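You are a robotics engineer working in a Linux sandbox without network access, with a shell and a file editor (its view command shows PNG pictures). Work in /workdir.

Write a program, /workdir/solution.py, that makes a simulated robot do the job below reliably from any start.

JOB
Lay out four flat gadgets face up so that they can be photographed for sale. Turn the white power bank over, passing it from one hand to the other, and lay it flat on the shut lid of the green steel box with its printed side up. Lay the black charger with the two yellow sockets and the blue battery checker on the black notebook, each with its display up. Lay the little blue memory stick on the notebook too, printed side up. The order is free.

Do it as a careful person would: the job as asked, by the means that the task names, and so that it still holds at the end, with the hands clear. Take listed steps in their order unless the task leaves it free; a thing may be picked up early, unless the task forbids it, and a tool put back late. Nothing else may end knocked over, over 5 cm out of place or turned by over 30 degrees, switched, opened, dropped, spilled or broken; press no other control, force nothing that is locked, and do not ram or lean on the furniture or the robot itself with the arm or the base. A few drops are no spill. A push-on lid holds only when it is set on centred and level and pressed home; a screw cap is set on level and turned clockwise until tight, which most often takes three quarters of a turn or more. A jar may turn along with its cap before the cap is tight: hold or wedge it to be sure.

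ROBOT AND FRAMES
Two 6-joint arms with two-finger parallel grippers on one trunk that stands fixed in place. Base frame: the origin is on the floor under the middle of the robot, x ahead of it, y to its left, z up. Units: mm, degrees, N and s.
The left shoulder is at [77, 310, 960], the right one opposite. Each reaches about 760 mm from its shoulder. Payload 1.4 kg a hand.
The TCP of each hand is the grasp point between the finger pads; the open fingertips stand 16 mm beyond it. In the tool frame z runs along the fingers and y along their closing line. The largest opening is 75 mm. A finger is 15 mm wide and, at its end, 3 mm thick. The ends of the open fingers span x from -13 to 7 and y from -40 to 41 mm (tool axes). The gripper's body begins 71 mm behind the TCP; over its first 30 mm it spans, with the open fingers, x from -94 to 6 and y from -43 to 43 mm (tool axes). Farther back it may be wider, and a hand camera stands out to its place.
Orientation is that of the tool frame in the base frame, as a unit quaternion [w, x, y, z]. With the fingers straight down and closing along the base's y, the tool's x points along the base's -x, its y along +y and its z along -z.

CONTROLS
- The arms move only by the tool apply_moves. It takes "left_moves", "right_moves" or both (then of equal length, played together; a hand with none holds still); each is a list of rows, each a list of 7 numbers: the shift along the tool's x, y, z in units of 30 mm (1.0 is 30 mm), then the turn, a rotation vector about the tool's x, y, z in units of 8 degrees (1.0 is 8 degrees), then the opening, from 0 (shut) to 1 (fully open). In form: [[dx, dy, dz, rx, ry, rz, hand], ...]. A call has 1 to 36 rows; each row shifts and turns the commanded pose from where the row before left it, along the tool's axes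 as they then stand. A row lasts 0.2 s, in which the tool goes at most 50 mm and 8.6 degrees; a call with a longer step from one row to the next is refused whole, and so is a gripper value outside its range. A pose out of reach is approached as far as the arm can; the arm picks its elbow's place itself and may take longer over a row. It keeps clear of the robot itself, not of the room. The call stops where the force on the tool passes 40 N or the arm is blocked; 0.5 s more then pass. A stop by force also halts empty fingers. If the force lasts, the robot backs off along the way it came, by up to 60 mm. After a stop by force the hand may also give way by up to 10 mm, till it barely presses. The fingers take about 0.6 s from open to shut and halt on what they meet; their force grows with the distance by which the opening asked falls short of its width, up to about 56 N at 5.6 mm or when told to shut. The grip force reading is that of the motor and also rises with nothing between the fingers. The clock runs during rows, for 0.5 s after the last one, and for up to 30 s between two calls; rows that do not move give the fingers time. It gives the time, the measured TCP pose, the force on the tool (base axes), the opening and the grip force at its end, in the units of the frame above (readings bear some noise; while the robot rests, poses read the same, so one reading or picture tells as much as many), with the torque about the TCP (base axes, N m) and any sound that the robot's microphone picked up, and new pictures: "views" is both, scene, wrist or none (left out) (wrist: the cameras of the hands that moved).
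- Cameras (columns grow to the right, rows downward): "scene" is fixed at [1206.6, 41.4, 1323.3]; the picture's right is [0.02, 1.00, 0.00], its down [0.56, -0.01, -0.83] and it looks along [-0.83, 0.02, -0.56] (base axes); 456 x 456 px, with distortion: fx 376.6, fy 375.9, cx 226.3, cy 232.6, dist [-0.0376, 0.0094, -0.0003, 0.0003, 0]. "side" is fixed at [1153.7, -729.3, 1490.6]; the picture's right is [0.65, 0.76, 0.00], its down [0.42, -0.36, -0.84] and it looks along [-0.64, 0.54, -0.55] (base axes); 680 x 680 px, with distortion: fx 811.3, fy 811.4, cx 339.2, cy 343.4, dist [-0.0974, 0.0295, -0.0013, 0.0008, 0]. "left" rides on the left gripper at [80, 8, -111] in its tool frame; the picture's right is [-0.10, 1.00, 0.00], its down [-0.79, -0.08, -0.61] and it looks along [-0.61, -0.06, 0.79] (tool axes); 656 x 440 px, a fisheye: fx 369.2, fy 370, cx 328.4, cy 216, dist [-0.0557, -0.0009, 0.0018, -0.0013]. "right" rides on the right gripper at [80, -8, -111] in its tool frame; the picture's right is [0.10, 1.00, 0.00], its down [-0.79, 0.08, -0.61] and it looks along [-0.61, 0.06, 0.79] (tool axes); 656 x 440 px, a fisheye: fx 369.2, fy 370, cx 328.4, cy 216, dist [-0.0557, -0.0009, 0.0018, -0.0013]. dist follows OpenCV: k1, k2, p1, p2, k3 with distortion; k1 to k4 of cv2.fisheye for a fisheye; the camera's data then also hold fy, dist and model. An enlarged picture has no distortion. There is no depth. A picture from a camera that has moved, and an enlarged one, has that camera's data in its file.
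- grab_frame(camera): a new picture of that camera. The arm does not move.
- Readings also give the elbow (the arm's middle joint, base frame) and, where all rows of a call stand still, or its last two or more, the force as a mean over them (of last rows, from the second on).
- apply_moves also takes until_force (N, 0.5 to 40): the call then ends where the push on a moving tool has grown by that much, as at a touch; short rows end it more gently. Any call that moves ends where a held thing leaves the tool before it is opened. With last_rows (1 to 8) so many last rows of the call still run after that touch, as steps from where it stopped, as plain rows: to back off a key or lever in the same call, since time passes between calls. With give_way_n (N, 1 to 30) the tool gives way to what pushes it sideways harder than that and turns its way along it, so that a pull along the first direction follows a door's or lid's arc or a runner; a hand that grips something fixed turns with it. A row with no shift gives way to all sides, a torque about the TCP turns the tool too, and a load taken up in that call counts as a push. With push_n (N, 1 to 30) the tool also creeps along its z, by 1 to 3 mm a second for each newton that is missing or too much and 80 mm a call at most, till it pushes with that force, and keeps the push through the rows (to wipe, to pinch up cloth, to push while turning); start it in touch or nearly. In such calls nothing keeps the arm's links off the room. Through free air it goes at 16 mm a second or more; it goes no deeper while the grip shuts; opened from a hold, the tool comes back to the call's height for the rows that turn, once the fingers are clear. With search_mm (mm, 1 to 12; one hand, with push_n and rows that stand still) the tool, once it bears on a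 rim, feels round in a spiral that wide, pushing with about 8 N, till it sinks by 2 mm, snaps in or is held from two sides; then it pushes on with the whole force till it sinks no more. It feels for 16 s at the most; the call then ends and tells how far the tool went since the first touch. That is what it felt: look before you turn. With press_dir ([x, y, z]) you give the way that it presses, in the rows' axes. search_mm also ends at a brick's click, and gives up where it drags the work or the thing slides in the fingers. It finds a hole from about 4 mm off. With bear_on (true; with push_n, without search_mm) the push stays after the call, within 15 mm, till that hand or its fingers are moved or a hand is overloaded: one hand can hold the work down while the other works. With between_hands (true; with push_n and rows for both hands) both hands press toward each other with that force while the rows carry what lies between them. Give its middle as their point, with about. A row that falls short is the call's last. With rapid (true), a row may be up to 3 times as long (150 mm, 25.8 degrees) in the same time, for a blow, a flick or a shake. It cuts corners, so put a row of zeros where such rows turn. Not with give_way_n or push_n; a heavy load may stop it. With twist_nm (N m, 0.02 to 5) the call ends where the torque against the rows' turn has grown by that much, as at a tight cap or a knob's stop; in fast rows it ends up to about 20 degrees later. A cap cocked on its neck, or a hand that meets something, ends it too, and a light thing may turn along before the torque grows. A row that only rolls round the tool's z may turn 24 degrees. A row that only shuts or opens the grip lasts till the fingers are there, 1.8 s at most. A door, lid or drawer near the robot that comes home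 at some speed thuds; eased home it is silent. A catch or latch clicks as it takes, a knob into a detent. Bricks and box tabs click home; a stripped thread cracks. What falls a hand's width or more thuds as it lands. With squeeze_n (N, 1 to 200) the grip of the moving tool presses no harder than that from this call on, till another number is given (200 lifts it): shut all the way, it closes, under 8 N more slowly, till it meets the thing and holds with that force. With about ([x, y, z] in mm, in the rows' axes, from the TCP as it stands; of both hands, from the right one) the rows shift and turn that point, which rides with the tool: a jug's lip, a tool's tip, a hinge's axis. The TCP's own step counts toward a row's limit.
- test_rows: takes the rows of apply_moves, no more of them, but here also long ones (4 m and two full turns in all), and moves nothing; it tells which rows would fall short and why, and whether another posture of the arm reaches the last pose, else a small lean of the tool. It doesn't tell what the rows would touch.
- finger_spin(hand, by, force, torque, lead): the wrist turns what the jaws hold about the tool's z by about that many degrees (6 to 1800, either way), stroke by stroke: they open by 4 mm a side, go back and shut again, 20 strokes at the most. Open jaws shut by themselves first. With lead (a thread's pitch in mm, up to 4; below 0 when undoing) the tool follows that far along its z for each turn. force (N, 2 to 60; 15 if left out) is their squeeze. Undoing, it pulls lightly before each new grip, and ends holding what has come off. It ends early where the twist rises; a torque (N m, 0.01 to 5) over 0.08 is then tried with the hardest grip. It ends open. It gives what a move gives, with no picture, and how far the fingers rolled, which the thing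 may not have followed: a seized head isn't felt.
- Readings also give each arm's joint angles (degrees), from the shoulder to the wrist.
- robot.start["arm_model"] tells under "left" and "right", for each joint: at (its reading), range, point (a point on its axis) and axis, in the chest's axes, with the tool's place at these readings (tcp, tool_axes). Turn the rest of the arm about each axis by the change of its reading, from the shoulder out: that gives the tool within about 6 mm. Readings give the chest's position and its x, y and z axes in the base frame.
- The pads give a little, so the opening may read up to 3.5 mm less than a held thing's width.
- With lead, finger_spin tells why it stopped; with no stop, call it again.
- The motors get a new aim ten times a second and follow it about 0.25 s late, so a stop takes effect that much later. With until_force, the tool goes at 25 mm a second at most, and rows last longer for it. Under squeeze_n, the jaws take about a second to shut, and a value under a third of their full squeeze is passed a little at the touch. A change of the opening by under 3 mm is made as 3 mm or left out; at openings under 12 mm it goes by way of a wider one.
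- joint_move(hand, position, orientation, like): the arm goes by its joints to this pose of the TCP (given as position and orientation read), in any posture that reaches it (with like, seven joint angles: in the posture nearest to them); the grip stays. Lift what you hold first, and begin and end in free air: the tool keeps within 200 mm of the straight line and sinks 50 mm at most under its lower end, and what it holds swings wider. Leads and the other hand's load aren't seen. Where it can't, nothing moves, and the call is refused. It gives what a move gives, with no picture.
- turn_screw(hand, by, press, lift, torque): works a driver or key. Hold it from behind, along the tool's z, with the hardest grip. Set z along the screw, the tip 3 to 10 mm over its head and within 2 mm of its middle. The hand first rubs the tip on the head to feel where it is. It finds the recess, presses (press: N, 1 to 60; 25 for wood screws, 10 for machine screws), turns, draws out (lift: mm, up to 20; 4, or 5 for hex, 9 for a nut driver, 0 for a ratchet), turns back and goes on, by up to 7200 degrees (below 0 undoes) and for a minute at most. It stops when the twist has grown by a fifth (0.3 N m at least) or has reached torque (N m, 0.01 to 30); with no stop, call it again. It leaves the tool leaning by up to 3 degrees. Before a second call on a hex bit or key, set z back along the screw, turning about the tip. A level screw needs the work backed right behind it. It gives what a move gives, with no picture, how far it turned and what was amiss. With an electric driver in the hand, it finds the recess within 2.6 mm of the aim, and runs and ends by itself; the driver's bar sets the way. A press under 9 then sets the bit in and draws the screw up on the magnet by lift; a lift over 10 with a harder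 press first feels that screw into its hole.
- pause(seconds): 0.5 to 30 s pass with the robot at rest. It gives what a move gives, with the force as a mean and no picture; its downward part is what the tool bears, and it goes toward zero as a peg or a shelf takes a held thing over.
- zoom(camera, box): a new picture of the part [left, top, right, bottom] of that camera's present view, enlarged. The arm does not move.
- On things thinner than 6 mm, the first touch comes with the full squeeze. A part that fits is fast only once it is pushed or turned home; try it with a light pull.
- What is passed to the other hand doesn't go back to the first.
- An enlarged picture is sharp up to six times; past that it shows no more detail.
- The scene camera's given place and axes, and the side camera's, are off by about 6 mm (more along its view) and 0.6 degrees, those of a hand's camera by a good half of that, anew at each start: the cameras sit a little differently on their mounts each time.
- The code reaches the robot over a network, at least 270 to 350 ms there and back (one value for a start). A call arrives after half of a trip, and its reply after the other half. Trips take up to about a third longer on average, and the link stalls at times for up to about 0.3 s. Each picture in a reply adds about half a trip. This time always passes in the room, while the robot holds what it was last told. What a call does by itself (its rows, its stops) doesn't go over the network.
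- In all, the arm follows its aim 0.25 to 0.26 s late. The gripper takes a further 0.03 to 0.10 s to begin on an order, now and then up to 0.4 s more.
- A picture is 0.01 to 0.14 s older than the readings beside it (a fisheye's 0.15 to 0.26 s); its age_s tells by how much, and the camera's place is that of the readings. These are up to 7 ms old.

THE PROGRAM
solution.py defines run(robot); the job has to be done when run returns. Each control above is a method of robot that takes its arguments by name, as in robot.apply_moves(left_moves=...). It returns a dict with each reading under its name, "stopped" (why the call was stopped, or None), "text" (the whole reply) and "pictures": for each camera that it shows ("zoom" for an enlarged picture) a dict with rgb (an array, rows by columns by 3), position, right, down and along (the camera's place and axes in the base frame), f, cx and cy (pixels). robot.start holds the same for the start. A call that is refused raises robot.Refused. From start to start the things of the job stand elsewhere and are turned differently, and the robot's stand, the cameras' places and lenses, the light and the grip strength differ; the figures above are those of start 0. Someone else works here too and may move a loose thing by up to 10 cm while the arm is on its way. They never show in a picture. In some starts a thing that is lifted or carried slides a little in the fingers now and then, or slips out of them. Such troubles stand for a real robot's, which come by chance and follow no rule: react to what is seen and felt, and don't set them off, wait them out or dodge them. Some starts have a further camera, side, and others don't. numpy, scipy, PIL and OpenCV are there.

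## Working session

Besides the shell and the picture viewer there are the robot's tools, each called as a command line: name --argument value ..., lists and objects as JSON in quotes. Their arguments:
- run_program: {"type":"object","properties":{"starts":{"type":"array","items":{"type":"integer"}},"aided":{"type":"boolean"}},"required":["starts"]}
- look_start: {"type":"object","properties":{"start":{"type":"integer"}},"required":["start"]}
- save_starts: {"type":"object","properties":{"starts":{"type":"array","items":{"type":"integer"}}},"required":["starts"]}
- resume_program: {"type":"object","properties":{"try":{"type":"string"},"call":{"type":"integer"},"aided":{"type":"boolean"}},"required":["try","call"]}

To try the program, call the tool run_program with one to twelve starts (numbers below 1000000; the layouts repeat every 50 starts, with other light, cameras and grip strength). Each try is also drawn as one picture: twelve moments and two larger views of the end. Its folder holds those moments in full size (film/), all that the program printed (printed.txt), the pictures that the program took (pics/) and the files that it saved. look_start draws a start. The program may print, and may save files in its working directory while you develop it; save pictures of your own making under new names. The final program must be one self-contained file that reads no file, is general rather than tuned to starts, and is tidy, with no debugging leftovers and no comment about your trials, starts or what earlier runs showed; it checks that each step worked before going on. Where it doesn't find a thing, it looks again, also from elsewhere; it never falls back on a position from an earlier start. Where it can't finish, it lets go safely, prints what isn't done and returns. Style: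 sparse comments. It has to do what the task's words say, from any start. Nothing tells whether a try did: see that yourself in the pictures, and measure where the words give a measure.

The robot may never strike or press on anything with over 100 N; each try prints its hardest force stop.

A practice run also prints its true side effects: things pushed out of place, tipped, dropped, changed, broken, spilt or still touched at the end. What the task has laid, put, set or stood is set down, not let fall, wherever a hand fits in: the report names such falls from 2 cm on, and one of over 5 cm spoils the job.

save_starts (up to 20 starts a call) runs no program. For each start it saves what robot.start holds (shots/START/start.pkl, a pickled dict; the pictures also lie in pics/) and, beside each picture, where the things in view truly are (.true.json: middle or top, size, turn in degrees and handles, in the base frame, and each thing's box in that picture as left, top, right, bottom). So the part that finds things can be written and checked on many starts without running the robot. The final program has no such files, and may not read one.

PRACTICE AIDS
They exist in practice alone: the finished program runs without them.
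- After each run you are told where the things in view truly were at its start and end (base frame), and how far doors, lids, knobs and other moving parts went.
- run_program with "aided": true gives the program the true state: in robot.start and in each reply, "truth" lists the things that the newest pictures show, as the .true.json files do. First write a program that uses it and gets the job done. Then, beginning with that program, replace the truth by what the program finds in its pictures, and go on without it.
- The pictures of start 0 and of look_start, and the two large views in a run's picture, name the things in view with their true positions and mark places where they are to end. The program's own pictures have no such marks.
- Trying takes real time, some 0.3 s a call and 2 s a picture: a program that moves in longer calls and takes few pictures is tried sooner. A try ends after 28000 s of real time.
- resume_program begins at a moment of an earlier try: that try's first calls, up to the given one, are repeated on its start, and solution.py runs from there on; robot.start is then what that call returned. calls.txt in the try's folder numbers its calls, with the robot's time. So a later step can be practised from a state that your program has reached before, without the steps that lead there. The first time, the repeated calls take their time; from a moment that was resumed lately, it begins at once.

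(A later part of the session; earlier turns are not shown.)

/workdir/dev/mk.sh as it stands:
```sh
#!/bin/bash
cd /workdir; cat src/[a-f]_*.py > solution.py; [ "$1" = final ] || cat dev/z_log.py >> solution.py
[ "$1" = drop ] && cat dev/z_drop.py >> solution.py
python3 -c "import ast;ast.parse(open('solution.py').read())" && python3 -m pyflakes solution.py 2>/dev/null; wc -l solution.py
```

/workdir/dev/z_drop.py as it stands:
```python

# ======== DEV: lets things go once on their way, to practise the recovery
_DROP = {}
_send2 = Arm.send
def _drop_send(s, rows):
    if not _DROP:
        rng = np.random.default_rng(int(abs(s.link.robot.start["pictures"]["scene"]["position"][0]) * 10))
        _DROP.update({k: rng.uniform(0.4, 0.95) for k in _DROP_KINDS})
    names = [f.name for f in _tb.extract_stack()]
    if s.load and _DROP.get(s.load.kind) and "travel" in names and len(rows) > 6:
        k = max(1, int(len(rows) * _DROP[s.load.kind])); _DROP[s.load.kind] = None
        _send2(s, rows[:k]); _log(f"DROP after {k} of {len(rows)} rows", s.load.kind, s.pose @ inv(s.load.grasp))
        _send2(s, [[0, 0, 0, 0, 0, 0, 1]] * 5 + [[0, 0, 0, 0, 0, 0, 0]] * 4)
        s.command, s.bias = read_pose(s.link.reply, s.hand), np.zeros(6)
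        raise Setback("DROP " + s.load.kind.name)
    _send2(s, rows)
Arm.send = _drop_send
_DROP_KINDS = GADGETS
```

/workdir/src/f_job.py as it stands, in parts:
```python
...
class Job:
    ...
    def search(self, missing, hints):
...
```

```bash
cd /workdir && cat src/e_arm.py
```

```text
# ---------------------------------------------------------------- arms

FRICTION = np.array([0.18, 0.15, 0.08, 0.23, 0.29, 0.24])   # degrees, with the arm drawn in
FRICTION_GROWTH = 1.25                                      # degrees more for each metre of lever
FLEX = np.array([0, 2.0, 0, 3.5, 0, 0])                     # unread degrees for each metre of lever
STIFFNESS = np.array([1.4, 1.4, 1.4, 0.2, 0.22, 0.22])      # N m a degree
# An arm's errors: of its six joints, of the tool's turn, and of its place among the things.
ERROR_MEAN = np.r_[0, -0.95, 0.5, -0.95, np.zeros(8)]
ERROR_SPREAD = np.array([1, 0.4, 0.4, 2.2, 1.8, 1.8, 0.5, 0.6, 0.5, 12, 8, 1.5])
OPEN = 75.0
PRESS = 5.5  # N on a thing that is drawn along the table
SAG = 10.0   # degrees by which a load may have tipped in the fingers


class Setback(Exception):
    """A step that didn't work; the job looks again and goes on from what it sees."""


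@dataclass
class Load:
    kind: Kind
    grasp: np.ndarray   # the tool in the thing's axes


class Link:
    """The robot, with its latest readings."""

    def __init__(self, robot):
        self.robot, self.reply = robot, robot.start

    def play(self, **moves):
        try:
            self.reply = self.robot.apply_moves(**moves)
        except self.robot.Refused as refusal:
            return str(refusal)
        return self.reply["stopped"]

    def grab(self, camera):
        return self.robot.grab_frame(camera=camera)["pictures"][camera]

    def zoom(self, boxes):
        return stitch([self.robot.zoom(camera="scene", box=box)["pictures"]["zoom"] for box in boxes])


class Arm:
    """Moves a hand to true poses: it learns the joints' errors from its camera and allows for friction and sag."""

    def __init__(self, link, hand):
        self.link, self.hand = link, hand
        self.command, self.grip = read_pose(link.reply, hand), 1.0
        self.drag, self.bias = np.zeros(6), np.zeros(6)
        self.errors, self.spread, self.looks = ERROR_MEAN, np.diag(ERROR_SPREAD), []
        self.anchor, self.residue = np.eye(4), np.zeros(6)
        self.shots, self.mount = [], camera_mount(hand)
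        self.load, self.force = None, np.zeros(3)   # what the hand is to exert on its load, or with its fingertips
        x, y, _ = link.reply["pictures"]["scene"]["position"]
        swing = 70 * SIDE[hand] if x < 550 and y * SIDE[hand] > 0 else 0   # out of the scene camera's way
        self.rest = tool_frame(arm_root(hand) + about(2, swing) @ [165, 0, 15], swing, 8)

    @property
    def width(self):
        return self.link.reply[self.hand + "_grip_width"]

    @property
    def joints(self):
        return joints_of(self.hand, read_pose(self.link.reply, self.hand))

    @property
    def pose(self):
        return self.true_pose(self.joints)

    def modelled(self, q, errors):
        joints, tool, offset = np.split(errors, [6, 9], -1)
        return shifted(tool_of(self.hand, q + joints + FLEX * levers(q)) @ frame(turn(tool)), offset)

    def modelled_joints(self, T):
        joints, tool, offset = np.split(self.errors, [6, 9])
        q = joints_of(self.hand, shifted(T, -offset) @ frame(turn(-tool))) - joints
        return q - FLEX * levers(q)

    def doubt(self, q):
        """How far the tool may be shifted and turned from where the model has it."""
        return np.linalg.norm(twist(self.modelled(q, self.errors), self.modelled(q, self.errors + self.spread)), axis=0)

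    def room(self, T):
        return joint_room(self.modelled_joints(T))

    def local(self, T):
        """What the last look added to the model, fading with the distance from it."""
        return self.residue * np.exp(-(distance(T, self.anchor) / 120) ** 2)[..., None]

    def true_pose(self, q):
        T = self.modelled(q, self.errors)
        return twisted(T, self.local(T))

    def joints_for(self, T):
        return self.modelled_joints(twisted(T, -self.local(T)))

    def learn(self, q, tool, registered):
        """Takes in a seen pose of the tool; its x and y count only where a known thing gave them."""
        self.looks.append((q, tool, np.array([registered / 1.5] * 2 + [1] + [5] * 3)))
        joints, tools, weights = map(np.array, zip(*self.looks))

        def misfit(errors):
            seen = twist(self.modelled(joints, errors), tools) * weights
            return np.r_[seen.ravel(), (errors - ERROR_MEAN) / ERROR_SPREAD]

        fit = least_squares(misfit, self.errors, loss="soft_l1", f_scale=2, max_nfev=20)
        self.errors, self.spread = fit.x, np.linalg.cholesky(np.linalg.inv(fit.jac.T @ fit.jac)).T
        self.anchor = self.modelled(q, self.errors)
        self.residue = twist(self.anchor, tool) * (weights[-1] > 0)

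    def snapshot(self):
        """A picture with the hand masked out, the joints that it was taken at, and its camera's likely pose."""
        picture = self.link.grab(self.hand)
        if self.load is None and self.width > OPEN - 2 and len(self.shots) < 5:
            self.shots.append((picture, self.width))
            mount, self.mount = self.mount, fit_mount(self.hand, self.shots)
            self.looks = [(q, tool @ mount @ inv(self.mount), weights) for q, tool, weights in self.looks]
        q = joints_of(self.hand, camera_of(picture) @ inv(camera_mount(self.hand)))
        held = self.load and corners_of(self.load.kind, inv(self.load.grasp), 3)
        return mask_hand(picture, self.mount, self.width, held), q, self.true_pose(q) @ self.mount

    def look(self):
        """A picture, its joints, its camera's pose, and whether the mat gave that pose its turn and height."""
        picture, q, camera = self.snapshot()
        level = level_camera(picture, camera)
        if level is None or np.any(np.abs(twist(camera, level)) > 3 * self.doubt(q) + [1, 1, 5, 1, 1, 1]):
            return picture, q, camera, False
        return picture, q, level, True

    def calibrate(self):
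        picture, q, camera, levelled = self.look()
        if levelled:
            self.learn(q, camera @ inv(self.mount), False)
        return picture, camera

    def aim_for(self, q):
        """The joints' aims that bring them to q, against their friction and with the wanted force."""
        point = inv(self.load.grasp) if self.load else frame(p=15 * UP)
        places = (tool_of(self.hand, q + np.eye(7, 6)) @ point)[:, :3, 3]
        torques = np.degrees(places[:6] - places[6]) @ self.force / 1000
        return q + self.drag * (FRICTION + FRICTION_GROWTH * np.abs(levers(q))) + torques / STIFFNESS

    def send(self, rows):
        for i in range(0, len(rows), 36):
            stopped = self.link.play(**{self.hand + "_moves": rows[i:i + 36]})
            if stopped:
                self.command, self.bias = read_pose(self.link.reply, self.hand), np.zeros(6)
                raise Setback(f"the {self.hand} arm was stopped: {stopped}")
            if "out of reach" in self.link.reply["text"]:
                self.reckon_command()

    def reckon_command(self):
        """A row that falls short leaves the command about where the arm has got to."""
        self.command = tool_of(self.hand, self.aim_for(self.joints))

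    def follow(self, path, speed):
        """Plays a densely sampled path of poses, easing in and out, at up to speed mm a row."""
        steps = np.linalg.norm(twist(path[:-1], path[1:]).reshape(-1, 2, 3), axis=2)
        length = np.r_[0, np.cumsum((steps / [speed, min(6.5, speed / 3)]).max(1) + 1e-6)]
        pace = np.minimum(1, np.arange(1, np.ceil(length[-1]) + 3) / 3)
        marks = np.r_[0, np.cumsum(np.minimum(pace, pace[::-1]))]
        q = stack(*(np.interp(marks / marks[-1] * length[-1], length, joint) for joint in self.joints_for(path).T))
        aims, offset = [], joints_of(self.hand, self.command) - self.aim_for(q[0])
        for before, now, share in zip(q, q[1:], np.linspace(1, 0, len(q))[1:]):
            self.drag = np.clip(self.drag + (now - before) / 0.15, -1, 1)
            aims.append(self.aim_for(now) + share * offset)
        poses = np.concatenate([self.command[None], tool_of(self.hand, np.array(aims))])
        self.command = poses[-1]
        self.send(rows_between(poses, self.grip))

    def line(self, T, speed=12, start=None):
        start = self.pose if start is None else twisted(start, self.bias)
        self.follow(between(start, twisted(T, self.bias), np.linspace(0, 1, 12)), speed)

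    def error(self, T):
        """What is missing to T, in its axes."""
        return (twist(self.pose, T).reshape(2, 3) @ T[:3, :3]).ravel()

    def trim(self, T, tolerance, tries=4):
        """Small steps until the tool is at T, or something holds it up."""
        limit = np.array([4, 4, 4, 1, 1, 1])
        for _ in range(tries):
            if np.all(np.abs(self.error(T)) < tolerance):
                break
            missing = twist(self.pose, T)
            self.bias = np.clip(self.bias + np.clip(0.6 * missing, -limit, limit), -3 * limit, 3 * limit)
            self.line(T)
            if self.load and self.pose[2, 3] - T[2, 3] > max(7, -missing[2] - 2):
                break

    def go(self, T, tolerance, speed=12, tries=4):
        self.line(T, speed)
        self.trim(T, tolerance, tries)

    def set_width(self, width):
        self.grip = float(np.clip(width / OPEN, 0, 1))
        self.send([[0, 0, 0, 0, 0, 0, self.grip]] * 3)

    def take(self, kind, grasp):
        self.load, self.force = Load(kind, grasp), kind.weight * UP

    def release(self, width):
        self.load, self.force = None, np.zeros(3)
        self.set_width(width)

    def holds(self, kind):
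        return kind.size[1] - 5 < self.width < np.ptp(bounds_of(kind), axis=0)[1] + 3.5

    def check_load(self):
        if not self.holds(self.load.kind):
            raise Setback(f"the {self.load.kind.name} slipped out")

    def watch_load(self, picture):
        """Corrects the grasp from a picture of the load; gives how far that has slid."""
        load, old = self.load, self.load.grasp
        load.grasp = fit_grasp(mask_hand(picture, self.mount, self.width), self.mount, load.kind, old)
        return distance(old, load.grasp)

    def raised(self, T, height):
        """T lifted toward a height, as far as the arm reaches."""
        poses = shifted(T, np.linspace(0, max(0, height - T[2, 3]), 20)[:, None] * UP)
        room = self.room(poses)
        return poses[np.cumprod(room >= min(1, room[0])).sum() - 1]

    def travel(self, world, T, width=None):
        """Goes to T over whatever lies between, no higher than needed."""
        balls, skip = hand_balls(OPEN), ()
        if self.load:
            sagging = [body_balls(self.load.kind, about_tool @ inv(self.load.grasp))
                       for about_tool in frame(about(1, np.array([-SAG, SAG])))]
            balls, skip = np.concatenate([balls, *sagging]), (self.load.kind,)
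        start, s, best = self.pose, np.linspace(0, 1, 30)[:, None], None
        for height, straight in itertools.product(np.arange(740, 1041, 12), (True, False)):
            a, b = self.raised(start, height), self.raised(T, height)
            across = self.true_pose(self.joints_for(a) * (1 - s) + self.joints_for(b) * s)
            if straight:
                across[:, :3, 3] = a[:3, 3] * (1 - s) + b[:3, 3] * s
            path = np.concatenate([between(start, a, s[::6, 0]), across, between(b, T, s[::6, 0]), T[None]])
            q = self.joints_for(path)
            room = joint_room(q)
            if room.min() < min(1, room[0], room[-1]) - 1 or np.abs(np.diff(q, axis=0)).max() > 25:
                continue
            gaps = np.minimum(*world.clearances(across, balls, skip))
            spare = (gaps - np.minimum(18, np.minimum(gaps[0] + 150 * s[:, 0], gaps[-1] + 150 * s[::-1, 0]))).min()
            spare = min(spare, gaps.min() - 8)
            if best is None or spare > best[0] + 1:
                best = spare, path
            if spare > -0.5:
                break
        if best is None or best[0] < -12:
            raise Setback(f"the {self.hand} hand has no clear way")
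        self.bias, self.grip = np.zeros(6), self.grip if width is None else width / OPEN
        self.follow(best[1], 22 if self.load else 36)
        if distance(self.pose, T) > 14:
            self.reckon_command()

    def descend(self, T, up=UP):
        """Lowers the open hand to T; tells whether it got there."""
        self.line(T, 5)
        short = twist(T, self.pose)[:3] @ up
        if short > 1.2:
            self.line(shifted(T, -min(short, 6) * up), 4, T)
        return twist(T, self.pose)[:3] @ up < 4

    def touch_down(self, T, lag):
        """Lowers the tool to T and on until it is held up by so many millimetres; gives the aim that it is left at."""
        aim, start, self.force = shifted(T, -lag * UP), None, np.zeros(3)
        for _ in range(9):
            self.line(aim, 4, start)
            held = self.pose[2, 3] - aim[2, 3]
            if 0.7 * lag < held < lag + 7:
                return aim
            start, aim = aim, shifted(aim, (held - lag if held > lag else -np.clip(lag - held, 3, 8)) * UP)
        raise Setback("nothing was felt under the hand")

    def drag_to(self, T, weight):
        """Presses the fingertips on a thing and draws it along until the tool is at T."""
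        try:
            for effort in (0, 1, 1.2, 1.5, 1.9):
                missing = twist(self.pose, T)[:3] * [1, 1, 0]
                if np.linalg.norm(missing) < 3.5:
                    break
                self.force = effort * (0.2 * PRESS + 0.55 * weight) * missing / np.linalg.norm(missing) - PRESS * UP
                self.line(T if effort else shifted(T, -missing), 6)
        finally:
            self.force = np.zeros(3)
        rest = frame(T[:3, :3], self.pose[:3, 3])
        self.line(rest, 6)
        return rest
```

```bash
cd /workdir && python3 - <<'E'
import glob,re,numpy as np
out=[]
for f in sorted(glob.glob('runs/0[23][0-9]_start*/log.txt')):
    L=[l for l in open(f) if '<- None box[' in l]
    if not L: continue
    l=L[-1]
    b=re.search(r'box\[([-\d. ]+) y([-\d.]+)\]',l); k=re.search(r'bank\[([-\d. ]+) y([-\d.]+)\]',l)
    if not k: continue
    B=np.array(b.group(1).split(),float); K=np.array(k.group(1).split(),float)
    if K[2]<790: continue
    d=K-B-[0,5,0]
    out.append((np.hypot(d[0],d[1]),f.split('/')[1],d[:2].round(0),round((float(k.group(2))-float(b.group(2))+90)%180-90,1)))
out.sort(key=lambda o:-o[0])
for o in out[:14]: print(o)
print(len(out),np.percentile([o[0] for o in out],[50,90,99]))
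E
grep -n "^BOX\|^BANK\|^NOTEBOOK\|^CHARGER\|^CHECKER\|^STICK" -A2 src/c_things.py | cut -c1-170
```

```text
(np.float64(31.231394461342923), '037_start233', array([ 18., -26.]), 1.2)
(np.float64(12.692123541787637), '031_start261', array([-12.,  -2.]), 0.0)
(np.float64(10.223991392797675), '026_start30', array([10., -1.]), 0.1)
(np.float64(9.84885780179613), '024_start210', array([-9., -5.]), 0.7)
(np.float64(8.36779540858884), '035_start251', array([-2.,  8.]), 0.6)
(np.float64(8.357032966310456), '032_start239', array([ 3., -8.]), 0.4)
(np.float64(7.922752047110938), '027_start232', array([-8., -1.]), -0.1)
(np.float64(7.516648189186454), '022_start174', array([ 8., -0.]), 1.2)
(np.float64(7.433034373659272), '027_start223', array([ 4., -6.]), 1.5)
(np.float64(7.360027173862893), '030_start253', array([-6., -4.]), 0.8)
(np.float64(7.117583859709664), '026_start31', array([-7., -0.]), 0.5)
(np.float64(7.022819946431789), '027_start226', array([-7.,  2.]), 0.9)
(np.float64(7.0178344238090995), '031_start259', array([-7., -0.]), 1.2)
(np.float64(6.96419413859206), '023_start203', array([-6., -2.]), 1.7)
84 [ 3.93056646  7.41113221 15.8437996 ]
18:CHARGER = Kind("charger", (102, 58, 33), 7, 3, 2.4, "dark", 0.72, (1, 1, 3, 3),
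19-               ((-30, 25, -18, 22), (34.5, 44.5, 6, 22), (-42, -37, -10, 16), (33.5, 45.5, -23, -19.5),
20-                (33.5, 45.5, -1.5, 2), (-29, 25, -23.3, -20.3)))
21:CHECKER = Kind("checker", (84, 50, 18), 5, 2, 0.9, "blue", 0.72, (0, 0, 2, 0),
22-               ((-33.5, 33.5, -9.5, 17), (-27, 27, -20.7, -16.5)))
23:STICK = Kind("memory stick", (46, 18, 9), 3, 2, 0.1, "indigo", 0.6, (0, 12, 0, 0), ((-14, 5, -2.5, 2.5),))
24:BANK = Kind("power bank", (140, 68, 16), 8, 3, 2.5, "white", 0.66)
25:NOTEBOOK = Kind("notebook", (210, 148, 13), 4, 0, 3, "plain", 0.68, (0, 0, 0, 7), ((41, 52, -30, 26),))
26:BOX = Kind("box", (234, 158, 73), 8, 1, 15, "green", 0.66)
27-GADGETS, SUPPORTS = (CHARGER, CHECKER, STICK), (NOTEBOOK, BOX)
28-BY_FACE = (CHARGER, CHECKER)   # found by the markings on their faces, the rest by their outlines
29:STICK_ON_EDGE = replace(STICK, size=(46, 9, 18), corner=2, marks=())
30-LEAN_GAIN = {CHARGER: 0.1, CHECKER: 0.1, BANK: 0.2}   # how much better a propped pose has to fit than a flat one
31-
```

```bash
cd /workdir && python3 - <<'E'
import glob,re,numpy as np
least={'memory stick':0.6,'charger':0.72,'checker':0.72}
res=[]
for f in sorted(glob.glob('runs/02[2-7]_start*/log.txt')+glob.glob('runs/031_start*/log.txt')):
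    L=open(f).read().split('\n')
    best={'left':-1,'right':-1}; cur=None
    for l in L:
        m=re.search(r'register\((\w+)\)',l)
        if m: cur=m.group(1); continue
        m=re.search(r'settle (memory stick|charger|checker) .* (-?[\d.]+)\)\s*$',l)
        if cur and m: best[cur]=max(best[cur],float(m.group(2))-least[m.group(1)])
        elif cur and 'look' not in l and 'settle' not in l: cur=None
    res.append((f.split('/')[1],best))
print(len(res))
for r in res:
    if min(r[1].values())<0.05: print(r)
E
```

```text
70
('024_start210', {'left': -0.72, 'right': 0.32000000000000006})
('027_start223', {'left': -0.05999999999999994, 'right': 0.35})
('031_start255', {'left': 0.040000000000000036, 'right': 0.42999999999999994})
```

```bash
cd /workdir && cat src/d_world.py
```

```text
# ---------------------------------------------------------------- the room and plans in it

SHELF = [(np.eye(4), np.array([-20, -450, 798]), np.array([174, 450, 864])),
         (np.eye(4), np.array([-70, -75, 0]), np.array([75, 75, 800]))]
BOX_FITTINGS = [(np.array([-86, -94, 28]), np.array([-38, -70, 38])), (np.array([-13, -103, 0]), np.array([13, -55, 53]))]
FINGER_BALLS = np.array([[-4, 1.5, 14, 2], [5, 1.5, 13, 2], [4, 3, 0, 3], [-10, 3, 2, 3], [-22, 2, -2, 3],
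                         [3, 5, -15, 5], [-30, 3, -15, 4], [-15, 6, -20, 7], [2, 7, -31, 7], [-42, 3, -31, 4],
                         [-20, 9, -40, 10], [2, 13, -52, 11], [-30, 14, -58, 13], [-62, 9, -58, 10], [-85, 5, -66, 8]])
BODY_BALLS = np.r_[grid((-83, -44, -5), (-32, 0, 32), (-84,), (13,)),
                   [[80, 0, -111, 28], [45, 0, -118, 16], [15, 0, -120, 16], [-44, 0, -125, 38], [-44, 0, -166, 48]]]
TILTS = (-20, -10, 0, 10, 20, 27, 34, 40, 45)
# For each thing: opening to come down with, height of the fingertips over its underside, offsets along it.
GRIPS = {CHARGER: (75, 7, (-33, -15, 0, 15, 33)), CHECKER: (66, 2.5, (-26, -13, 0, 13, 26)),
         STICK: (34, 1, (-14, 0, 14)), BANK: (75, 1.5, (-40, -21, 0, 21, 40))}
GRIPS[STICK_ON_EDGE] = GRIPS[STICK]
RELAY_COST, NO_ROOM = 4.0, 100.0


def hand_balls(width):
    return np.concatenate([(FINGER_BALLS + [0, width / 2, 0, 0]) * [1, side, 1, 1] for side in (-1, 1)] + [BODY_BALLS])


def hand_hulls(tool, width):
    """Corner points of the gripper's body, and of each finger."""
    body = (BODY_BALLS[:, None, :3] + BODY_BALLS[:, 3:, None] * grid(*[(-0.8, 0.8)] * 3)).reshape(-1, 3)
    return [place(tool, points) for points in (body, *(finger_points(FINGER_HULL, width, side) for side in (-1, 1)))]


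def body_balls(kind, T=np.eye(4)):
    low, high = bounds_of(kind)
    points = grid(np.linspace(low[0], high[0], 11), np.linspace(low[1], high[1], 6), (low[2],))
    return np.c_[place(T, points), np.zeros(len(points))]


def tip_drop(tilt):
    t = np.radians(tilt)
    return 16 * np.cos(t) + 5 * np.abs(np.sin(t))


def grasp_on(kind, along, tilt, azimuth=0):
    """The tool in a thing's axes: across its width, with the pads so far along it."""
    height, tips = kind.size[2], GRIPS[kind][1]
    ahead = along - 3 - np.sin(np.radians(tilt)) * (15 - (height - tips) / 2)
    return flat(0, 0, 0, azimuth) @ tool_frame(stack(ahead, 0, tips + tip_drop(tilt) - height / 2), 0, tilt)


def grasps_of(kind):
    along, tilt, azimuth = grid(GRIPS[kind][2], TILTS, (0, 180)).T
    return grasp_on(kind, along, tilt, azimuth), (np.abs(tilt) / 32) ** 3 + (along / 22) ** 2


def slants_of(kind):
    """Poses in which to let go of a thing, in its upright axes: on its edge it has to lean so far that it sinks flat."""
    if kind is not STICK_ON_EDGE:
        return np.eye(4)[None]
    side = np.array([-1, 1])
    hinge = frame(p=stack(0, side * kind.size[1] / 2, -kind.size[2] / 2))
    return hinge @ frame(about(0, -42 * side)) @ inv(hinge)


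def release_width(kind):
    return min(75, np.ptp(bounds_of(kind), axis=0)[1] + 8)


def over(tool):
    """Where the hand's camera has a good view of what lies under the tool."""
    return shifted(tool, (38 + 50 * (1 + tool[..., 2, 2:3])) * UP - 22 * tool[..., :3, 2])


def shortfall(value, wanted, scale, least):
    """A cost that sets in below the wanted value and grows without bound toward the least."""
    left = np.clip((value - least) / (wanted - least), 1e-3, 1)
    return np.where(value < least, np.inf, (np.maximum(wanted - value, 0) / scale) ** 2 / np.sqrt(left))


def reach_cost(arm, tools):
    return shortfall(np.minimum(arm.room(tools), arm.room(shifted(tools, 30 * UP))), 9, 4.5, 1)


class World:
    """Where the things lie, and what else stands on the table."""

    def __init__(self):
        self.poses, self.clutter, self.edge = {}, [], WORK_LOW[0]
        self.shunned = []   # poses of a hand at which a step has failed

    def top_of(self, *kinds):
        return max([self.poses[kind][2, 3] + kind.size[2] / 2 for kind in kinds], default=TABLE)

    def solids(self, skip=()):
        for kind, T in self.poses.items():
            if kind not in skip:
                yield (T, *bounds_of(kind))
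                if kind is BOX:
                    yield from ((T, *fitting) for fitting in BOX_FITTINGS)

    def silhouettes(self, margin, skip=()):
        return [place(T, grid(*zip(low - margin, high + margin))) for T, low, high in self.solids(skip)]

    def inset(self, kind, T, support):
        """How far inside the support's edges a thing lies; below 0 it overhangs."""
        points = np.abs(corners_of(kind, inv(self.poses[support]) @ T)[..., :2])
        return (np.array(support.size[:2]) / 2 - points).min((-1, -2))

    def lies_on(self, kind, support, inset=0.0):
        if kind not in self.poses or support not in self.poses:
            return False
        T = self.poses[kind]
        return abs(T[2, 3] - kind.size[2] / 2 - self.top_of(support)) < 5 and self.inset(kind, T, support) >= inset

    def under(self, kind, T):
        """The notebook or the box, if a thing at T has its middle over it, or its low side where it is propped."""
        foot = T @ frame(p=-np.clip(10 * T[..., 2, :3], -1, 1) * kind.size / 2)
        return [s for s in SUPPORTS if s in self.poses and kind not in SUPPORTS
                and np.all(np.abs((inv(self.poses[s]) @ foot)[..., :2, 3]) < np.array(s.size[:2]) / 2)]

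    def find_edge(self, view):
        rows = ((view.tones["mat"] > 0.4) * view.seen).sum(1) / (view.seen.sum(1) + 100)
        self.edge = view.low[0] + np.argmax(np.cumsum(0.5 * np.percentile(rows, 70) - rows)[:350]) + 4

    def map_clutter(self, view):
        """Whatever hides the mat and is no known thing may stand up to 45 mm high."""
        mat = view.tones["mat"] > 0.4
        known, seen = view.shadow(self.silhouettes(7)), cv2.erode(view.seen, disc(16))
        X, Y = np.meshgrid(*(np.arange(a, b, 3.0) for a, b in zip(WORK_LOW, WORK_HIGH)), indexing="ij")
        pixels = view.pixels(stack(X, Y, TABLE))
        blocked = (X > self.edge + 8) & (sample(known, pixels) == 0) & (sample(seen, pixels) > 0.5)
        self.clutter = []
        for height in (2, 20, 42):
            blocked &= sample(mat.astype(np.uint8), view.pixels(stack(X, Y, TABLE + 0.9 * height))) == 0
            solid = cv2.morphologyEx(blocked.astype(np.uint8), cv2.MORPH_OPEN, disc(2))
            gaps = cv2.distanceTransform(1 - solid, cv2.DIST_L2, 5) - cv2.distanceTransform(solid, cv2.DIST_L2, 5)
            self.clutter.append((TABLE + height + 3, 500 - 3 * np.minimum(gaps, 100)))

    def clearances(self, frames, balls, skip=()):
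        """Least gaps from balls that ride on the frames to known solids and to clutter."""
        points, radii = place(frames, balls[:, :3]).astype(np.float32), balls[:, 3]
        known = np.where(radii > 12, points[..., 2] - TABLE, 500)
        for T, low, high in [*self.solids(skip), *SHELF]:
            beyond = np.abs((points - T[:3, 3]) @ T[:3, :3] - (low + high) / 2) - (high - low) / 2
            known = np.minimum(known, np.linalg.norm(np.maximum(beyond, 0), axis=-1) + np.minimum(beyond.max(-1), 0))
        loose = np.full(known.shape, 500.0)
        for top, nearness in self.clutter:
            aside, above = 500 - sample(nearness, ((points[..., :2] - WORK_LOW) / 3)[..., ::-1]), points[..., 2] - top
            loose = np.minimum(loose, np.hypot(np.maximum(aside, 0), np.maximum(above, 0))
                               + np.minimum(np.maximum(aside, above), 0))
        return (known - radii).min(-1), (loose - radii).min(-1)

    def crowding(self, frames, balls, skip=()):
        known, loose = self.clearances(frames, balls, skip)
        return shortfall(known, 12, 5.5, 1.5) + shortfall(loose, 8, 8, -14)

    def shun_cost(self, tools):
        return sum(4 * np.exp(-(distance(tools, T) / 30) ** 2 - ((tools - T)[..., :3, :3] ** 2).sum((-1, -2)) / 0.15)
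                   for T in self.shunned)

    def visit_cost(self, arm, tools, width, skip):
        """Cost of bringing the open hand down to each of the poses."""
        cost = reach_cost(arm, tools) + np.where(arm.room(over(tools)) < 0, np.inf, 0) + self.shun_cost(tools)
        good = np.isfinite(cost)
        if good.any():
            balls = hand_balls(width)
            cost[good] += np.maximum(self.crowding(tools[good], balls, skip), self.crowding(over(tools[good]), balls, skip))
        return cost

    def pick_cost(self, arm, kind, T, grasps, ignore=()):
        return self.visit_cost(arm, T @ grasps, GRIPS[kind][0], (kind, *self.under(kind, T), *ignore))

    def spot_cost(self, kind, poses, gap=9):
        """Cost of a thing lying at each of the poses on the table, at least a gap from the others."""
        inside = corners_of(kind, poses)[..., 0].min(-1) - self.edge
        balls = body_balls(kind) + [0, 0, 1, 0]
        known, loose = self.clearances(poses, balls, (kind,))
        return shortfall(inside, 15, 10, 0) + shortfall(np.minimum(known, loose), gap + 13, 10, gap)


@dataclass
class Carry:
    cost: float
    kind: Kind
    arm: "Arm"
    grasp: np.ndarray
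    target: np.ndarray
    support: Kind = None


def slots_of(world, kind):
    """Poses square to the notebook, in its axes, and the cost of their nearness to its edges."""
    x, y, yaw = grid(spread(96, 6), spread(66, 6), (0, 90, 180, 270)).T
    local = flat(x, y, (NOTEBOOK.size[2] + kind.size[2]) / 2, yaw)
    cost = shortfall(world.inset(kind, world.poses[NOTEBOOK] @ local, NOTEBOOK), 17, 8, -1)
    return local[np.isfinite(cost)], cost[np.isfinite(cost)]


def spacing_cost(earlier, first, later, second):
    """Cost of each pair of slots, by the room that the later thing and the fingers beside it are left."""
    a, b = corners_of(earlier, first)[:, None, :, :2], corners_of(later, second)[None, :, :, :2]
    gaps = np.maximum(a.min(2) - b.max(2), b.min(2) - a.max(2))
    sideways = np.abs(second[:, :2, 1]) > 0.5
    finger = 10 + (earlier.size[2] - GRIPS[later][1]) / 4.5
    return shortfall((gaps - np.where(sideways, finger, 7)).max(-1), 10, 7, -5).astype(np.float32)


def plan_gadget(world, arms, remaining):
    """The next carry toward the best layout of the remaining gadgets, or None."""
    notebook, options = world.poses[NOTEBOOK], {}
    laid = [k for k in GADGETS if k in world.poses and k not in remaining]
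    for kind in remaining:
        slots, cost = slots_of(world, kind)
        for other in laid:
            cost = cost + spacing_cost(other, (inv(notebook) @ world.poses[other])[None], kind, slots)[0]
        slots, cost = slots[np.isfinite(cost)], cost[np.isfinite(cost)]
        if len(slots) == 0:
            continue
        grasps, own = grasps_of(kind)
        placing = np.array([reach_cost(arm, (notebook @ slots)[:, None] @ grasps) + own + cost[:, None] for arm in arms])
        hoped = np.array([world.pick_cost(arm, kind, world.poses[kind], grasps, remaining) for arm in arms])
        total = (placing + np.minimum(hoped, RELAY_COST + 1)[:, None]).min((0, 2))
        keep = np.argsort(total)[:600]
        options[kind] = slots[keep], placing[:, keep], total[keep].astype(np.float32)
    plans = []
    for kind, (slots, placing, _) in options.items():
        others = sorted((k for k in options if k is not kind), key=lambda k: k.size[2])
        after = [options[k][2] + spacing_cost(kind, slots, k, options[k][0]) for k in others]
        if len(others) == 2:
            pairs = spacing_cost(others[0], options[others[0]][0], others[1], options[others[1]][0])
            rest = np.array([(pairs[np.isfinite(a)] + b + a[np.isfinite(a), None]).min(initial=NO_ROOM) for a, b in zip(*after)])
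        else:
            rest = after[0].min(1, initial=NO_ROOM) if others else np.zeros(len(slots))
        plans += carries_to(world, arms, kind, notebook @ slots, placing + rest[:, None])
    return min(plans, key=lambda plan: plan.cost, default=None)


def carries_to(world, arms, kind, targets, placing):
    """Carries to targets on the notebook, straight or by way of the table; placing is by arm, target and grasp."""
    grasps, _ = grasps_of(kind)
    picking = np.array([world.pick_cost(arm, kind, world.poses[kind], grasps) for arm in arms])
    plans, skip = [], (kind, NOTEBOOK)
    for straight in (True, False):
        total = placing + (picking[:, None] if straight else RELAY_COST)
        order = np.argsort(total, axis=None)[:600]
        hands, slots, grips = np.unravel_index(order, total.shape)
        tools, gaps = targets[slots] @ grasps[grips], world.clearances(targets[slots], body_balls(kind), skip)[0]
        cost = total.ravel()[order] + shortfall(gaps, 4, 4, 1) + world.shun_cost(tools) \
            + world.crowding(tools, hand_balls(release_width(kind)), skip)
        i = cost.argmin()
        if np.isfinite(cost[i]) and not (plans and plans[0].cost < cost[i] + 0.5):
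            plan = Carry(cost[i], kind, arms[hands[i]], grasps[grips[i]], targets[slots[i]], NOTEBOOK)
            plans.append(plan if straight else plan_relay(world, arms, plan, picking))
    return [plan for plan in plans if plan]


def free_spots(world, arm, kind, grasp, *near):
    """The best spots on the table for a thing that the arm holds or is to take by the grasp, and their costs."""
    x, y, azimuth = grid(np.arange(270, 560, 15), np.arange(-420, 160, 15), spread(80, 20)).T
    spots = flat(x, y, TABLE + kind.size[2] / 2, azimuth - yaw_of(grasp) + 180)
    spots = spots[np.isfinite(reach_cost(arm, spots @ grasp))]
    cost = world.spot_cost(kind, spots) + sum(distance(spots, T) for T in near) / 400
    spots, cost = spots[np.isfinite(cost)], cost[np.isfinite(cost)]
    cost += 2 * world.visit_cost(arm, spots @ grasp, GRIPS[kind][0], (kind,))
    keep = np.argsort(cost)[:min(60, np.isfinite(cost).sum())]
    return spots[keep], cost[keep]


def plan_relay(world, arms, final, picking):
    """A carry to a free spot on the table from where the final carry can start."""
    kind = final.kind
    if not np.isfinite(picking).any():
        return None
    spots, cost = free_spots(world, final.arm, kind, final.grasp, world.poses[kind], final.target)
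    grasps, own = grasps_of(kind)
    total = np.array([world.visit_cost(arm, spots[:, None] @ grasps, GRIPS[kind][0], (kind,)) + own + pick + cost[:, None]
                      for arm, pick in zip(arms, picking)])
    if not np.isfinite(total).any():
        return None
    hand, spot, grip = np.unravel_index(total.argmin(), total.shape)
    return Carry(final.cost + total.min(), kind, arms[hand], grasps[grip], spots[spot])


def plan_slide(world, arms, kind, pick_cost):
    """Arm, pose of two fingertips on a thing's top, and the shift to where pick_cost is lower; or None."""
    T, steps = world.poses[kind], spread(150, 10)
    shifts, parts = grid(steps, steps, (0,)), np.linspace(0, 1, 9)[:, None, None]
    lengths, picks = np.linalg.norm(shifts, axis=1), pick_cost(shifted(T, shifts))
    gaps = np.minimum(*world.clearances(shifted(T, parts * shifts), body_balls(kind) + [0, 0, 1, 0], (kind,)))
    cost = picks + blur(np.minimum(picks, 12).reshape(len(steps), -1), 0.8).ravel() + lengths / 50 \
        + world.spot_cost(kind, shifted(T, shifts), 1) + shortfall((gaps[1:] - np.minimum(gaps[0], 5) + 1).min(0), 2, 2, -3)
    cost[(lengths < 12) | (picks > 0.7 * picks[lengths.argmin()])] = np.inf
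    keep = np.argsort(cost)[:30]
    azimuth, tilt = grid(spread(105, 15), (-10, 0, 10, 20, 27, 34, 40)).T
    ahead = 15 * np.sin(np.radians(tilt))[:, None] * about(2, azimuth)[:, :, 0]
    presses = tool_frame(T[:3, 3] - ahead + UP * (kind.size[2] / 2 + tip_drop(tilt))[:, None], azimuth, tilt)
    tools = shifted(presses, parts[::4, ..., None] * shifts[keep, None])
    total = np.array([world.visit_cost(arm, tools, press_width(kind), (kind,)).max(0) for arm in arms])
    total += cost[keep, None] + (np.abs(tilt) / 32) ** 3
    if not np.isfinite(total).any():
        return None
    hand, shift, press = np.unravel_index(total.argmin(), total.shape)
    return arms[hand], presses[press], shifts[keep[shift]]


def press_width(kind):
    return 0.5 * kind.size[1]


TURNED = frame(about(0, 180))


def plan_pass(world, kind, giver, giving, taker, taking):
    """Pose of a thing, low over the table, where both hands can hold it: on edge between them, or level under them."""
    lie = about(0, -90) if giving[2, 2] > 0 else about(2, 90)
    x, y, z, yaw, pitch, roll = grid(np.arange(320, 521, 40), np.arange(-140, 61, 40), np.arange(770, 1001, 20),
                                     spread(15, 15), spread(30, 15), spread(10, 10)).T
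    poses = frame(about(2, yaw) @ about(1, pitch) @ about(0, roll) @ lie, stack(x, y, z))
    cost = (z - TABLE) / 40 + np.abs(x - world.edge - 110) / 60 + (yaw / 30) ** 2 + (pitch / 30) ** 2 + (roll / 20) ** 2
    for (arm, grasp), back in itertools.product(((giver, giving), (taker, taking)), (0, 80)):
        cost += shortfall(arm.room(poses @ grasp @ frame(p=-back * UP)), 14, 5, 4)
    keep = np.argsort(cost)[:1500]
    poses, cost = poses[keep], cost[keep]
    cost += shortfall(np.minimum(*world.clearances(poses, body_balls(kind), (kind,))), 35, 10, 15)
    for grasp, back in itertools.product((giving, taking), (0, 80)):
        tools = poses @ grasp @ frame(p=-back * UP)
        cost += shortfall(np.minimum(*world.clearances(tools, hand_balls(75), (kind,))), 35, 10, 15)
    return poses[cost.argmin()] if np.isfinite(cost.min()) else None


def plan_look(world, arms, spot):
    """An arm, and a pose from which its camera has a spot on the table in view."""
    height, tilt = grid((220, 170), (-20, -10, 0, 10, 20, 30, 40)).T
    eye = place(tool_frame(stack(0, 0, height), 0, tilt), camera_mount("left")[None, :3, 3])[:, 0]
    back = eye[:, 0] + eye[:, 2] * np.tan(np.radians(tilt + 18))   # the spot shows clear of the fingers
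    options = []
    for arm in arms:
        azimuth = np.degrees(np.arctan2(*(spot - arm_root(arm.hand)[:2])[::-1]))
        tools = tool_frame(np.r_[spot, TABLE] + stack(-back, 0, height) @ about(2, azimuth).T, azimuth, tilt)
        cost = reach_cost(arm, tools) + world.crowding(tools, hand_balls(75)) + (tilt / 30) ** 2 - height / 100
        cost += np.linalg.norm(spot - arm_root(arm.hand)[:2]) / 500
        options.append((cost.min(), arm, tools[cost.argmin()]))
    cost, arm, tool = min(options, key=lambda option: option[0])
    return (arm, tool) if np.isfinite(cost) else None
```

```bash
cd /workdir && dev/mk.sh && wc -l solution.py
```

```text
1991 solution.py
1991 solution.py
```

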